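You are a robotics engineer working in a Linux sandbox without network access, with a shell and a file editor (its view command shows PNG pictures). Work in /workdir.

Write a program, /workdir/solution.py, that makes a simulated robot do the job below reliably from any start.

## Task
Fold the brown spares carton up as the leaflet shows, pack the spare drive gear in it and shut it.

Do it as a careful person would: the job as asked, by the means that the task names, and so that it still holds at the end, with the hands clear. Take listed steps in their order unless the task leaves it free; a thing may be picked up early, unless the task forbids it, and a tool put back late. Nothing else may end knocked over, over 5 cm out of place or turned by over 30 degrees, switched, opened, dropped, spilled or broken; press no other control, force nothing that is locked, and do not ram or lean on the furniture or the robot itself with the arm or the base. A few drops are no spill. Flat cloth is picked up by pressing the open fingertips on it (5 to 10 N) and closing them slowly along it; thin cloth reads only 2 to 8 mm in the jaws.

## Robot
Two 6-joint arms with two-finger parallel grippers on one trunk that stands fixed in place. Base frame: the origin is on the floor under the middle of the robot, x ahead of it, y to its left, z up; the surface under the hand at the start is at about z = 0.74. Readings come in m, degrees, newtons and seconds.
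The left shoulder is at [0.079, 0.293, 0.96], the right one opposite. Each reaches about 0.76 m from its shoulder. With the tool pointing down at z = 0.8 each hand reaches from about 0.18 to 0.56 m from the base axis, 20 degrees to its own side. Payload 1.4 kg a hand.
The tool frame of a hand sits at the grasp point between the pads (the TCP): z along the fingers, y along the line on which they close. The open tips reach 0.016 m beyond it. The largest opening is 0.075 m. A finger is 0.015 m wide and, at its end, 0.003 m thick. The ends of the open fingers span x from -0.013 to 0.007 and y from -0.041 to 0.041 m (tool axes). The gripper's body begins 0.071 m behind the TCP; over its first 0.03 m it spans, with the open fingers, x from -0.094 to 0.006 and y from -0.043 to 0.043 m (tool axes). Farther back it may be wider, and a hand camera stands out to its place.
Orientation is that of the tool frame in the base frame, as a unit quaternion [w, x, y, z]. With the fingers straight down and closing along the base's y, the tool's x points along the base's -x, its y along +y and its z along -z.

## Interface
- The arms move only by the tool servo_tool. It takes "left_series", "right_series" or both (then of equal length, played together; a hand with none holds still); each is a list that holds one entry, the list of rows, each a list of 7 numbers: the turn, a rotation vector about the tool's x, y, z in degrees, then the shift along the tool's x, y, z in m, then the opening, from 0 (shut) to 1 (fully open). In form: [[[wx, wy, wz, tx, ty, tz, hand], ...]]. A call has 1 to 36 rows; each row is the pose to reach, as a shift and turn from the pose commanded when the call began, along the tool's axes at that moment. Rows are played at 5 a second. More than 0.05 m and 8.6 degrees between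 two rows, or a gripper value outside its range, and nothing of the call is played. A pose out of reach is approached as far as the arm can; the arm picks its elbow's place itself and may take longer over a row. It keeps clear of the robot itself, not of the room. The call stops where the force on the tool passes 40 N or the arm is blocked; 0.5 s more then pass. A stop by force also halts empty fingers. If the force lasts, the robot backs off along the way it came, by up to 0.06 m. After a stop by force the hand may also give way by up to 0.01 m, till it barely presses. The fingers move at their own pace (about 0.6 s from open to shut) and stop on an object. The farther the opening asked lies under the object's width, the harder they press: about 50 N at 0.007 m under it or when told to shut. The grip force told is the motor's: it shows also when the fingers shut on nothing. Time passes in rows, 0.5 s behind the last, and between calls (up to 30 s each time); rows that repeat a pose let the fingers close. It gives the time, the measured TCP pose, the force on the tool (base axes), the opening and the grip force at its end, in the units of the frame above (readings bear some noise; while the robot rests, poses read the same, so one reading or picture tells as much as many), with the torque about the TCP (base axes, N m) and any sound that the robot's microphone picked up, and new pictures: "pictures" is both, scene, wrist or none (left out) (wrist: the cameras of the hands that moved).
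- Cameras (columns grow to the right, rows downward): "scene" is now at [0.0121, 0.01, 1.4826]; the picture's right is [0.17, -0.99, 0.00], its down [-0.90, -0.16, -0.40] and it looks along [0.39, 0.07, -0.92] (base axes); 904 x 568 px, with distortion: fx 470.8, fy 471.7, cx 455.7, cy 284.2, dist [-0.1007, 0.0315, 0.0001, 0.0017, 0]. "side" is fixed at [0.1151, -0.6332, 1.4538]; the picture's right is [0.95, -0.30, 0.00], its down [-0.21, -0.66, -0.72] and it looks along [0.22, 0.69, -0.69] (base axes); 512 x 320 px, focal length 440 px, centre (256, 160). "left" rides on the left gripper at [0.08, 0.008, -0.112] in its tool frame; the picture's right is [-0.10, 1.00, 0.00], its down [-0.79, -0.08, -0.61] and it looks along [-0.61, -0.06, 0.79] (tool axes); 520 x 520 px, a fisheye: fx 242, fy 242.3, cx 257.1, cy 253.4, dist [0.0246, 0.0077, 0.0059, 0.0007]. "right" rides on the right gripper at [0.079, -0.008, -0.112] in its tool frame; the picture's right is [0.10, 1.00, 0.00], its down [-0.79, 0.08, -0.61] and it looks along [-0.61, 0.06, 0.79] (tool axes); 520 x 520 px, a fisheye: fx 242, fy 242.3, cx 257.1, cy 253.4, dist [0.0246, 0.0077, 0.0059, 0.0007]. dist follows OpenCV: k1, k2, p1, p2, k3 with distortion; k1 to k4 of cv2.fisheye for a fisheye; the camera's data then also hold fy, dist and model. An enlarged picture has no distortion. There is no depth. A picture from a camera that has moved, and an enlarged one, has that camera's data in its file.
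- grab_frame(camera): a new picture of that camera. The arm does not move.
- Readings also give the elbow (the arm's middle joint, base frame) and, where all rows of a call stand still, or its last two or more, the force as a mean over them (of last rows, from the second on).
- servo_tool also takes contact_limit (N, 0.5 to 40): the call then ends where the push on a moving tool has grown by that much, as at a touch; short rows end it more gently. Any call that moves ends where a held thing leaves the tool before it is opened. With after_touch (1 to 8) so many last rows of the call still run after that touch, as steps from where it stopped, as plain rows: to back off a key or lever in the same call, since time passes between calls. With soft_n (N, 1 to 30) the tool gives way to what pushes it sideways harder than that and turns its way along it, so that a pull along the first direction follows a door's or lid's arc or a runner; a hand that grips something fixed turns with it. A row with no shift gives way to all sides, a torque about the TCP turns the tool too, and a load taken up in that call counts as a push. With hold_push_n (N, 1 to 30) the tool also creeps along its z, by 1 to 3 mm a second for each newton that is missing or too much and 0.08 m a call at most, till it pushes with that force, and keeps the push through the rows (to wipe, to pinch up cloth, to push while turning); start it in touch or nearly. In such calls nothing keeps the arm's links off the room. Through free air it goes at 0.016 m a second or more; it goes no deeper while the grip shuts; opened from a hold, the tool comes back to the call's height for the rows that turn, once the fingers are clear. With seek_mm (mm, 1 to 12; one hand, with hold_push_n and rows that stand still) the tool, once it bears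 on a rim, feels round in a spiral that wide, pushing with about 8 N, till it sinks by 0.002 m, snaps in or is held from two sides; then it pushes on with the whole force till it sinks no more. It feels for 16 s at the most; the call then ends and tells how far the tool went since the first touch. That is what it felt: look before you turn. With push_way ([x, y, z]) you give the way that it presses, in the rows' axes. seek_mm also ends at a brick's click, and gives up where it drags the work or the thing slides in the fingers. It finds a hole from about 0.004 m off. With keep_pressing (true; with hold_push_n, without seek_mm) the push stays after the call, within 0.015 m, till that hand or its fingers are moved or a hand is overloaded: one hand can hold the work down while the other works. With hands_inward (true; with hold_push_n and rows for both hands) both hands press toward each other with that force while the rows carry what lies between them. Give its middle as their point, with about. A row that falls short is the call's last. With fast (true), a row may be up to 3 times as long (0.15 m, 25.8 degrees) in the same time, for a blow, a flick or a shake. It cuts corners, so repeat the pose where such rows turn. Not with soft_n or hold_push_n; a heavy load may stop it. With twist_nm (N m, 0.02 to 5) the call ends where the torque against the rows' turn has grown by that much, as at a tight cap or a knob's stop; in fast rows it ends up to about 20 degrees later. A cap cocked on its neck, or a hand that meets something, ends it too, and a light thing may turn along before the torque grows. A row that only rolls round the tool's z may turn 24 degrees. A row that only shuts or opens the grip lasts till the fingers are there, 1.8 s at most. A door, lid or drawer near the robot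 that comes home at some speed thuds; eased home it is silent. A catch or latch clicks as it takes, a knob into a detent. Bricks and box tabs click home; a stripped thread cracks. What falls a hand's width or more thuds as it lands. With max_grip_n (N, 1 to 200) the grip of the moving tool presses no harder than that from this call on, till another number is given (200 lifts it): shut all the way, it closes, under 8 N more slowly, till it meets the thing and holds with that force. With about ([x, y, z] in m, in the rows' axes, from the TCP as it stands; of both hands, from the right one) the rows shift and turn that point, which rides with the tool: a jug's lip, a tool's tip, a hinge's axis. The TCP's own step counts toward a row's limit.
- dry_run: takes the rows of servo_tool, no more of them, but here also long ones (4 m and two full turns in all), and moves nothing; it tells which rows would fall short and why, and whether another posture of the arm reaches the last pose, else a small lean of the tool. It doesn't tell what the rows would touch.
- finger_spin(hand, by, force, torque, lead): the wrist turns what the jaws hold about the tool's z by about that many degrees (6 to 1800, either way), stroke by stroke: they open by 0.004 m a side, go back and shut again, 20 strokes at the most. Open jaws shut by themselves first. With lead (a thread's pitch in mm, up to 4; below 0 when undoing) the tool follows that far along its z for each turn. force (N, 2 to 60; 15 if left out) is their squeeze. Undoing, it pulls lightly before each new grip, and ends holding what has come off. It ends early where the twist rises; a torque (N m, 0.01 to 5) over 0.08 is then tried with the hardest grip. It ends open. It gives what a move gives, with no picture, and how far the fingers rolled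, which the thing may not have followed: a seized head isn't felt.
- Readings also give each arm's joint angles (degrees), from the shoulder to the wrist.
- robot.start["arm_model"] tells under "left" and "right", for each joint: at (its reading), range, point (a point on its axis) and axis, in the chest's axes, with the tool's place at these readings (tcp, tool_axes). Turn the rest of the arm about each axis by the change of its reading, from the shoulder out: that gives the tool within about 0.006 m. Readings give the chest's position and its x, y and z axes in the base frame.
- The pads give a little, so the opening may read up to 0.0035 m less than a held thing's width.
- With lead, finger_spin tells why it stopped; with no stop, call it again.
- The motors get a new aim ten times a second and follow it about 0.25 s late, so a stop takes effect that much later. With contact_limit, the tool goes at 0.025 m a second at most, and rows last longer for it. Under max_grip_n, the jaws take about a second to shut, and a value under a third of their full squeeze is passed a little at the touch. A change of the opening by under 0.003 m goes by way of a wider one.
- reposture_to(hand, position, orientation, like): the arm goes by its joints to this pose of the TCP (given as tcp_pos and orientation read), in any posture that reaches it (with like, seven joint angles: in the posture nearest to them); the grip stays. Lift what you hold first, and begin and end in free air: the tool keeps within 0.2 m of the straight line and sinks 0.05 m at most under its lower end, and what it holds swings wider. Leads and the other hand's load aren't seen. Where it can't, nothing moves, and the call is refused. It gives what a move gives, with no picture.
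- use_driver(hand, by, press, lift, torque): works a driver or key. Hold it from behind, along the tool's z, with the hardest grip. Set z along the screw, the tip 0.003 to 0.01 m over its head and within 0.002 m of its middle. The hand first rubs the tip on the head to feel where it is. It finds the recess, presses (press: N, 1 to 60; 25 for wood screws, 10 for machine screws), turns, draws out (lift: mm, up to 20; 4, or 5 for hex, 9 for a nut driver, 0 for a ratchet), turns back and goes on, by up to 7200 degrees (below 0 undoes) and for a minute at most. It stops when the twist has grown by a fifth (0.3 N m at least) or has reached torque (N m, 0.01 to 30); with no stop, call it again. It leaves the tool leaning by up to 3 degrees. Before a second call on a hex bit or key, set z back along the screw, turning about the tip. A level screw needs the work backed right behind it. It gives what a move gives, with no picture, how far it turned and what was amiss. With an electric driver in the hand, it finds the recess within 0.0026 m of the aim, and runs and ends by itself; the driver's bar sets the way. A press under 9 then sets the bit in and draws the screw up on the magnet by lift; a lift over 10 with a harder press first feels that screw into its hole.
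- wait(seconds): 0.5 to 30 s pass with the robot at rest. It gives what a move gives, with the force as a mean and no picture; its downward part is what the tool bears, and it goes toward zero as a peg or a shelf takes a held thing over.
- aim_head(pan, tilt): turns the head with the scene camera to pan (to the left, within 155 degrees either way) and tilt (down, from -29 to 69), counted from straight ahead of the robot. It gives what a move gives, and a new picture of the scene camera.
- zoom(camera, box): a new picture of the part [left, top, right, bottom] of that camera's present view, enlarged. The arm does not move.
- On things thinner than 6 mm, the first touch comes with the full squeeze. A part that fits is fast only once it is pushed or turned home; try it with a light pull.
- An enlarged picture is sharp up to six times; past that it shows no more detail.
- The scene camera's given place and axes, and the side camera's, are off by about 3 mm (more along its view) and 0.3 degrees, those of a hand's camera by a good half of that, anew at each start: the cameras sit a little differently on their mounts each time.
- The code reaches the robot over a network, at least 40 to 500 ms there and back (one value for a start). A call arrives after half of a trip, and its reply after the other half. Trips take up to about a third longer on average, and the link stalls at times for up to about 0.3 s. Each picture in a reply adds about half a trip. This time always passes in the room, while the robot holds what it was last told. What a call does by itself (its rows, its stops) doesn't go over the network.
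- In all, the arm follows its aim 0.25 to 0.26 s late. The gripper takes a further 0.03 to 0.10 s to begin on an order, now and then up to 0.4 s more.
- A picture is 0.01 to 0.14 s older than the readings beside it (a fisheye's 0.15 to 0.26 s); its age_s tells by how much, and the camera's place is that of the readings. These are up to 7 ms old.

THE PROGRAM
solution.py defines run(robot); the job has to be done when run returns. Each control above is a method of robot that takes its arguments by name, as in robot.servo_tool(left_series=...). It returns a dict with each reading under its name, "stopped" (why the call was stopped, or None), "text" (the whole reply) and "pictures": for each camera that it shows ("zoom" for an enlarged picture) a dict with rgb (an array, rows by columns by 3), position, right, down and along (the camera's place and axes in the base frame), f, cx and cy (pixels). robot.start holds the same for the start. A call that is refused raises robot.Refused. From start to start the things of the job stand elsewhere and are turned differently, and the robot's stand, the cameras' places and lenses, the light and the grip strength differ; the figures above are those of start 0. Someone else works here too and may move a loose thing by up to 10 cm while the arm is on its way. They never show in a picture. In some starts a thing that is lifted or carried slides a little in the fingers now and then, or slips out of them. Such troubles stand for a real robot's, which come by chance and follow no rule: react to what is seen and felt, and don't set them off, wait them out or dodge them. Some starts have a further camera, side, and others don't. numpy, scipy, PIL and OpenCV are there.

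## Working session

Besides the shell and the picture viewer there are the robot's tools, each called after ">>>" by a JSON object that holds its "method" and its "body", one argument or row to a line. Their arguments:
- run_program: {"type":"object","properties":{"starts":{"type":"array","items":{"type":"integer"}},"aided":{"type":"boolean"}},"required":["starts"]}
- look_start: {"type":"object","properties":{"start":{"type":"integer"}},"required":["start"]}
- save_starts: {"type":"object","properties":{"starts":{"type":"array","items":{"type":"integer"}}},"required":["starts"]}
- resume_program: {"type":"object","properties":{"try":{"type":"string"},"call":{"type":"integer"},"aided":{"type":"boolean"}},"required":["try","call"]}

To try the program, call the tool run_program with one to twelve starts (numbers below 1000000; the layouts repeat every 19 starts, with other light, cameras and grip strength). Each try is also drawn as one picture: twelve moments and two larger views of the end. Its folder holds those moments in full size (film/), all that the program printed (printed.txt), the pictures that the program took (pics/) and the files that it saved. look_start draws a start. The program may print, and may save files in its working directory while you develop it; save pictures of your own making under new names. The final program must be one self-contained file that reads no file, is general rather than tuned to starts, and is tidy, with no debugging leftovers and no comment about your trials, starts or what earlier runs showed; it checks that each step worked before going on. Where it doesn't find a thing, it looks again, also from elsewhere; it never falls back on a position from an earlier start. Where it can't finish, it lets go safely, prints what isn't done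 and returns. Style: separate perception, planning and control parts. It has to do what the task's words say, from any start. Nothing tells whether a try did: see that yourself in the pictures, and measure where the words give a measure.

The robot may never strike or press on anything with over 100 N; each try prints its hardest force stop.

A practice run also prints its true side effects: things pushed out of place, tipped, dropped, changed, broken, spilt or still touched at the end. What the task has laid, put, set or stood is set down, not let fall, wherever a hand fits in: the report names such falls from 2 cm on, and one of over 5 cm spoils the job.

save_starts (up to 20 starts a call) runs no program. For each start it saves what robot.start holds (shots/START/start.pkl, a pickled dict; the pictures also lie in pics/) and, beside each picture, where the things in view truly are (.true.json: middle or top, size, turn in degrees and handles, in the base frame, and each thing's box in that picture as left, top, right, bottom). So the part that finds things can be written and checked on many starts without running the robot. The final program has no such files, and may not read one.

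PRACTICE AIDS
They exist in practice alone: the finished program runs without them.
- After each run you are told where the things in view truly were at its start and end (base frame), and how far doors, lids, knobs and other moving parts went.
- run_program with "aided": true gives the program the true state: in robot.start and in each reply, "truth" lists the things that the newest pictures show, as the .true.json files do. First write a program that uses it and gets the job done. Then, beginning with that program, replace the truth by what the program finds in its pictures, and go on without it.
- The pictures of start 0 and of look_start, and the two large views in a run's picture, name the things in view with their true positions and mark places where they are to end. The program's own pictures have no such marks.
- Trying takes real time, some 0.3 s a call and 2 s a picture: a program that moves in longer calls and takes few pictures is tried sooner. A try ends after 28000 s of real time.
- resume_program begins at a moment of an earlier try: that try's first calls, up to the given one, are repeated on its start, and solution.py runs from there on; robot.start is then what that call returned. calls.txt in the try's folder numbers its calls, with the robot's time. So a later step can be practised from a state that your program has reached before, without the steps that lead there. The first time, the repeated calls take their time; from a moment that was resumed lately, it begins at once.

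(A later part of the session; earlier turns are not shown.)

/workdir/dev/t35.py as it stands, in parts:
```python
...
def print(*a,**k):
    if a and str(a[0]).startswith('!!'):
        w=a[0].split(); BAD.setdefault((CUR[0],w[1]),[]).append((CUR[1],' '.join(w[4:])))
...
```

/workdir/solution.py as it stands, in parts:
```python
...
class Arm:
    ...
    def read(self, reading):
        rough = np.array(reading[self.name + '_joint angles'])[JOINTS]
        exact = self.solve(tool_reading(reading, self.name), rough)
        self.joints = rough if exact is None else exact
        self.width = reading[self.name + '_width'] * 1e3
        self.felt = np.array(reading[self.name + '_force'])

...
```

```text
truly, at the start (base frame, m): brown spares carton middle [0.395, -0.248, 0.741], turned 28.0 degrees; spare drive gear middle [0.25, 0.044, 0.759], turned 21.0 degrees; brown spares carton inside top [0.394, -0.246, 0.743], turned 28.0 degrees; brown spares carton left front ear middle [0.345, -0.374, 0.741], turned to -0.0 degrees (shut 90.0, open 0.0); brown spares carton left side middle [0.303, -0.297, 0.741], turned to -0.0 degrees (shut 90.0, open 0.0); brown spares carton wall top middle [0.452, -0.353, 0.741], turned to -0.0 degrees (shut 90.0, open 0.0); brown spares carton front wall middle [0.437, -0.326, 0.741], turned to -0.0 degrees (shut 90.0, open 0.0); brown spares carton inner wall middle [0.467, -0.38, 0.741], turned to -0.0 degrees (shut 90.0, open 0.0); brown spares carton left back ear middle [0.262, -0.22, 0.741], turned to 0.0 degrees (shut 90.0, open 0.0); brown spares carton right front ear middle [0.528, -0.275, 0.741], turned to -0.0 degrees (shut 90.0, open 0.0); brown spares carton back wall middle [0.352, -0.169, 0.741], turned to -0.0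 degrees (shut 90.0, open 0.0); brown spares carton right side middle [0.486, -0.198, 0.741], turned to -0.0 degrees (shut 90.0, open 0.0); brown spares carton left lid wing middle [0.23, -0.137, 0.741], turned to 0.0 degrees (shut 90.0, open 0.0); brown spares carton right back ear middle [0.445, -0.121, 0.741], turned to 0.0 degrees (shut 90.0, open 0.0); brown spares carton lid middle [0.312, -0.095, 0.741], turned to -0.0 degrees (shut 90.0, open 0.0); brown spares carton right lid wing middle [0.392, -0.049, 0.741], turned to 0.0 degrees (shut 90.0, open 0.0)
truly, at the end (base frame, m): brown spares carton middle [0.329, 0.003, 0.741], turned 1.0 degrees; spare drive gear middle [0.33, 0.007, 0.762], turned 12.0 degrees; brown spares carton wall top middle [0.331, -0.056, 0.796], turned to 89.9 degrees (shut 90.0, open 0.0); brown spares carton left front ear middle [0.283, -0.057, 0.769], turned to 89.6 degrees (shut 90.0, open 0.0); brown spares carton front wall middle [0.331, -0.059, 0.769], turned to 89.5 degrees (shut 90.0, open 0.0); brown spares carton left back ear middle [0.28, 0.06, 0.769], turned to 89.5 degrees (shut 90.0, open 0.0); brown spares carton back wall middle [0.327, 0.065, 0.769], turned to 87.7 degrees (shut 90.0, open 0.0); brown spares carton inner wall middle [0.33, -0.052, 0.769], turned to 90.5 degrees (shut 90.0, open 0.0); brown spares carton lid flap middle [0.33, -0.048, 0.773], turned to 86.2 degrees (shut 90.0, open 0.0); brown spares carton right front ear middle [0.378, -0.054, 0.769], turned to 89.6 degrees (shut 90.0, open 0.0); brown spares carton right back ear middle [0.375, 0.062, 0.769], turned to 89.5 degrees (shut 90.0, open 0.0)
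truly, parts that move: brown spares carton left front ear turns from 90 (shut) to 0 (open) degrees: -0 at the start, -18.1 to 145.3 on the way, 89.6 at the end; brown spares carton left side turns from 90 (shut) to 0 (open) degrees: -0 at the start, -0 to 142.8 on the way, 89.3 at the end; brown spares carton wall top turns from 90 (shut) to 0 (open) degrees: -0 at the start, -1.2 to 90.1 on the way, 89.9 at the end; brown spares carton front wall turns from 90 (shut) to 0 (open) degrees: -0 at the start, -2.9 to 90.5 on the way, 89.5 at the end; brown spares carton inner wall turns from 90 (shut) to 0 (open) degrees: -0 at the start, -0 to 127.2 on the way, 90.5 at the end; brown spares carton left back ear turns from 90 (shut) to 0 (open) degrees: 0 at the start, -18.1 to 145.4 on the way, 89.5 at the end; brown spares carton right front ear turns from 90 (shut) to 0 (open) degrees: -0 at the start, -11.3 to 145.7 on the way, 89.6 at the end; brown spares carton back wall turns from 90 (shut) to 0 (open) degrees: -0 at the start, -2.1 to 90.4 on the way, 87.7 at the end
The carton is folded, the gear is packed and the lid is shut.

start 2032: the program ran to its end; ended at 906 s after 353 calls; force stops 0; side effects: none; picture: runs/058_start2032/film.png
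truly, at the start (base frame, m): brown spares carton middle [0.304, -0.043, 0.741], turned 147.0 degrees; spare drive gear middle [0.536, 0.06, 0.759], turned -103.0 degrees; brown spares carton inside top [0.303, -0.044, 0.743], turned 147.0 degrees; brown spares carton left back ear middle [0.345, -0.173, 0.741], turned to 0.0 degrees (shut 90.0, open 0.0); brown spares carton right front ear middle [0.264, 0.087, 0.741], turned to -0.0 degrees (shut 90.0, open 0.0); brown spares carton left lid wing middle [0.287, -0.241, 0.741], turned to 0.0 degrees (shut 90.0, open 0.0); brown spares carton inner wall middle [0.385, 0.084, 0.741], turned to -0.0 degrees (shut 90.0, open 0.0); brown spares carton wall top middle [0.369, 0.058, 0.741], turned to -0.0 degrees (shut 90.0, open 0.0); brown spares carton front wall middle [0.352, 0.032, 0.741], turned to -0.0 degrees (shut 90.0, open 0.0); brown spares carton left side middle [0.392, -0.099, 0.741], turned to -0.0 degrees (shut 90.0, open 0.0); brown spares carton back wall middle [0.256, -0.118, 0.741], turned to -0.0 degrees (shut 90.0, open 0.0); brown spares carton lid middle [0.211, -0.189, 0.741], turned to -0.0 degrees (shut 90.0, open 0.0); brown spares carton right side middle [0.217, 0.013, 0.741], turned to -0.0 degrees (shut 90.0, open 0.0); brown spares carton lid flap middle [0.168, -0.256, 0.741], turned to -0.0 degrees (shut 90.0, open 0.0); brown spares carton left front ear middle [0.439, -0.025, 0.741], turned to -0.0 degrees (shut 90.0, open 0.0); brown spares carton right lid wing middle [0.132, -0.142, 0.741], turned to 0.0 degrees (shut 90.0, open 0.0)
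truly, at the end (base frame, m): brown spares carton middle [0.345, 0.021, 0.741], turned -180.0 degrees; spare drive gear middle [0.345, 0.016, 0.762], turned -76.0 degrees; brown spares carton inside top [0.345, 0.019, 0.743], turned -180.0 degrees; brown spares carton wall top middle [0.345, 0.079, 0.796], turned to 91.2 degrees (shut 90.0, open 0.0); brown spares carton right front ear middle [0.297, 0.079, 0.769], turned to 89.6 degrees (shut 90.0, open 0.0); brown spares carton front wall middle [0.345, 0.083, 0.769], turned to 89.5 degrees (shut 90.0, open 0.0); brown spares carton inner wall middle [0.345, 0.076, 0.769], turned to 89.3 degrees (shut 90.0, open 0.0); brown spares carton lid flap middle [0.345, 0.072, 0.773], turned to 86.2 degrees (shut 90.0, open 0.0); brown spares carton left front ear middle [0.392, 0.08, 0.769], turned to 89.6 degrees (shut 90.0, open 0.0); brown spares carton right back ear middle [0.298, -0.038, 0.769], turned to 89.5 degrees (shut 90.0, open 0.0); brown spares carton back wall middle [0.345, -0.042, 0.769], turned to 87.7 degrees (shut 90.0, open 0.0); brown spares carton right side middle [0.268, 0.021, 0.769], turned to 89.3 degrees (shut 90.0, open 0.0); brown spares carton right lid wing middle [0.272, 0.016, 0.776], turned to 88.6 degrees (shut 90.0, open 0.0); brown spares carton left back ear middle [0.393, -0.037, 0.769], turned to 89.5 degrees (shut 90.0, open 0.0); brown spares carton lid middle [0.345, 0.014, 0.796], turned to 92.4 degrees (shut 90.0, open 0.0)
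truly, parts that move: brown spares carton left back ear turns from 90 (shut) to 0 (open) degrees: 0 at the start, -8.5 to 145.3 on the way, 89.5 at the end; brown spares carton right front ear turns from 90 (shut) to 0 (open) degrees: -0 at the start, -24 to 145.4 on the way, 89.6 at the end; brown spares carton left lid wing turns from 90 (shut) to 0 (open) degrees: 0 at the start, 0 to 149.3 on the way, 88.1 at the end; brown spares carton inner wall turns from 90 (shut) to 0 (open) degrees: -0 at the start, -0 to 127.1 on the way, 89.3 at the end; brown spares carton wall top turns from 90 (shut) to 0 (open) degrees: -0 at the start, -1 to 91.2 on the way, 91.2 at the end; brown spares carton front wall turns from 90 (shut) to 0 (open) degrees: -0 at the start, -1.8 to 90.5 on the way, 89.5 at the end; brown spares carton left side turns from 90 (shut) to 0 (open) degrees: -0 at the start, -0 to 138.9 on the way, 89.3 at the end; brown spares carton back wall turns from 90 (shut) to 0 (open) degrees: -0 at the start, -0.6 to 90.4 on the way, 87.7 at the end
The carton is folded, the gear is packed and the lid is shut.
```

```bash
cd /workdir; cmp solution.py final_058.py && echo "same as tested"; grep -n -i "truth\|say(\|dump(\|open(\|pickle\|trial\|debug\|TODO" solution.py | head; grep -n "print(" solution.py; grep -n "^# ===" solution.py; ls runs/058_start2018/film | tr '\n' ' '; echo; grep reposture runs/058_start2018/calls.txt | tr '\n' ';'; echo; python3 - <<'EOF'
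from PIL import Image, ImageDraw
S=[2029,2048,2014,2017,2018,2019,2021,2022,2024,2027,2030,2032]
M=Image.new('RGB',(4*400,3*300))
for i,s in enumerate(S):
    im=Image.open(f'/workdir/runs/058_start{s}/film.png').convert('RGB').crop((960,400,1280,600))
    import glob
    z=sorted(glob.glob(f'/workdir/runs/058_start{s}/pics/*_zoom.png'))[-1]
    im=Image.open(z).convert('RGB'); im.thumbnail((400,300))
    ImageDraw.Draw(im).text((5,5),str(s),fill='yellow'); M.paste(im,(i%4*400,i//4*300))
M.save('/tmp/ends_058.png')
EOF
```

```text
same as tested
2017:            print(f'Stopped: {trouble}. Not done: ' + ', '.join(name for name, _ in steps[done:]) + '.')
2019:    print('The carton is folded, the gear is packed and the lid is shut.')
16:# ================================================================== geometry
190:# ================================================================ perception
549:# =================================================================== control
960:# ================================================================== planning
1455:# =================================================================== the job
00_0s.png 01_30s.png 02_66s.png 03_147s.png 04_218s.png 05_303s.png 06_406s.png 07_506s.png 08_634s.png 09_857s.png 10_946s.png 11_1095s.png 
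2 4.2 s reposture_to;3 5.4 s reposture_to;54 124.1 s reposture_to;55 125.2 s reposture_to;76 173.7 s reposture_to;77 174.8 s reposture_to;88 198.6 s reposture_to;89 199.9 s reposture_to;
```

View /tmp/ends_058.png

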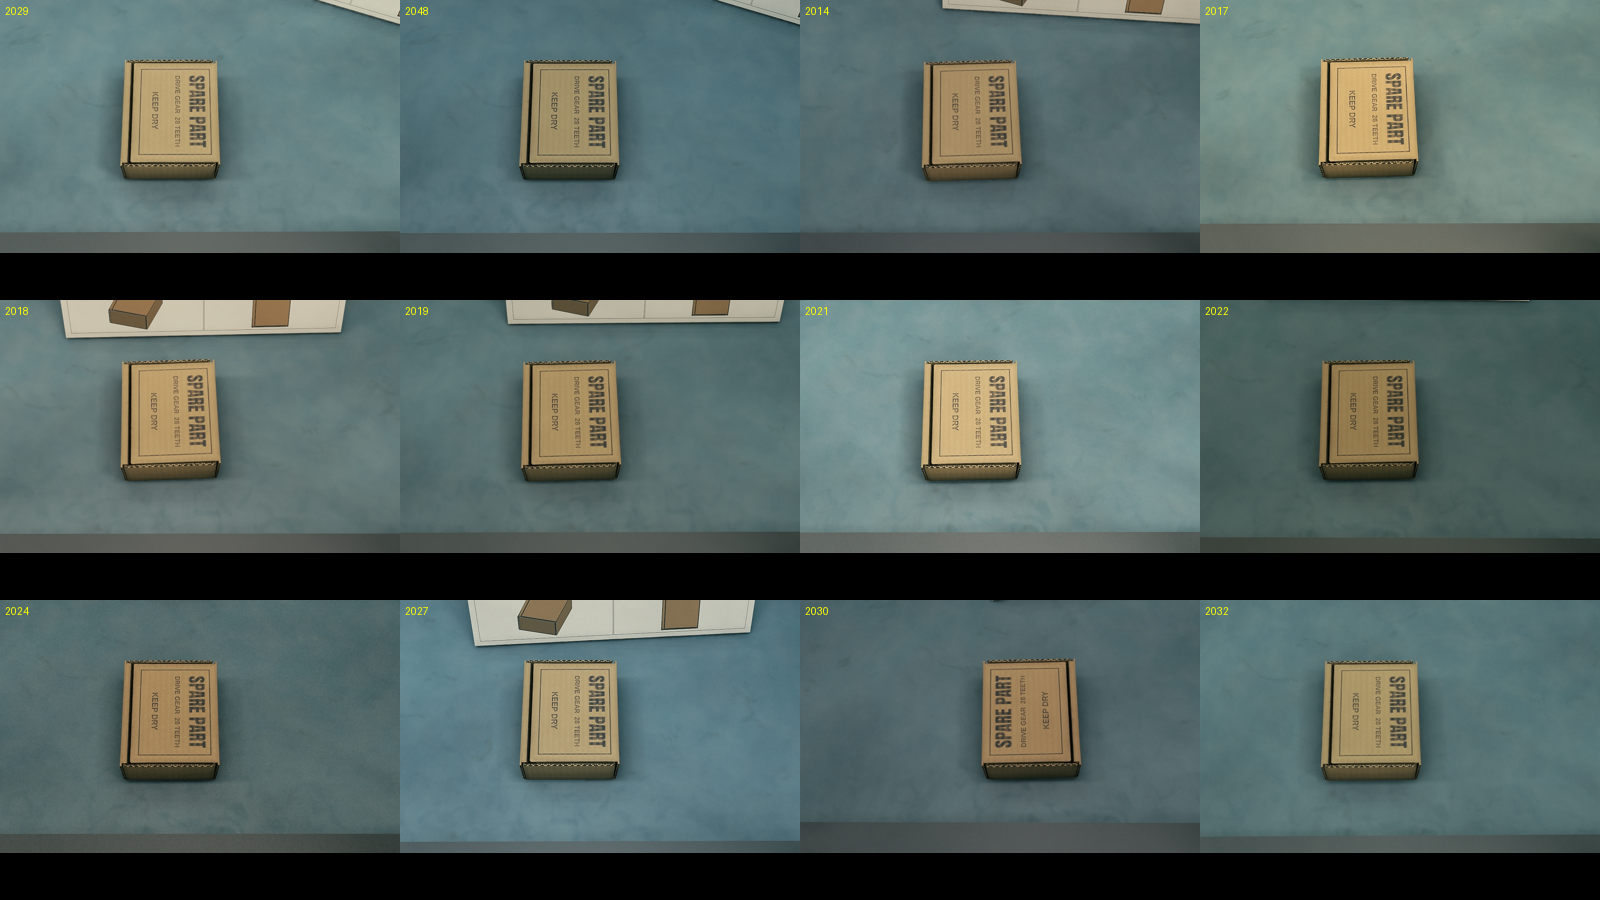

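View /workdir/runs/058_start2018/film.png

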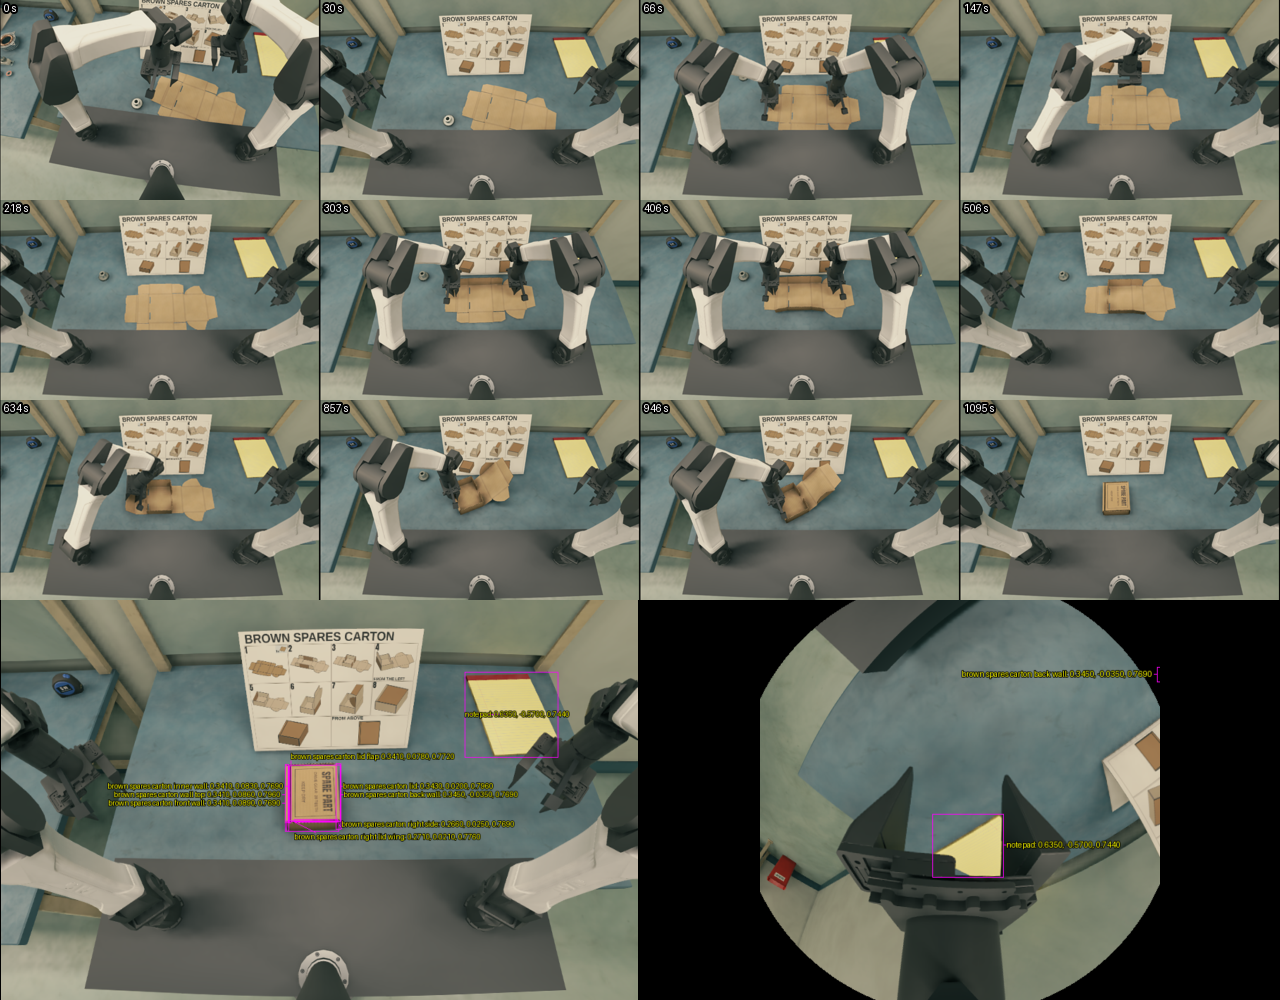

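```bash
cd /workdir && cmp solution.py final_058.py && echo same && python3 -c "import ast;ast.parse(open('solution.py').read());print('parses')" && wc -l solution.py && grep -nE "open\(|pickle|truth|imwrite|np\.save|np\.load" solution.py | head
```

```text
same
parses
2019 solution.py
```

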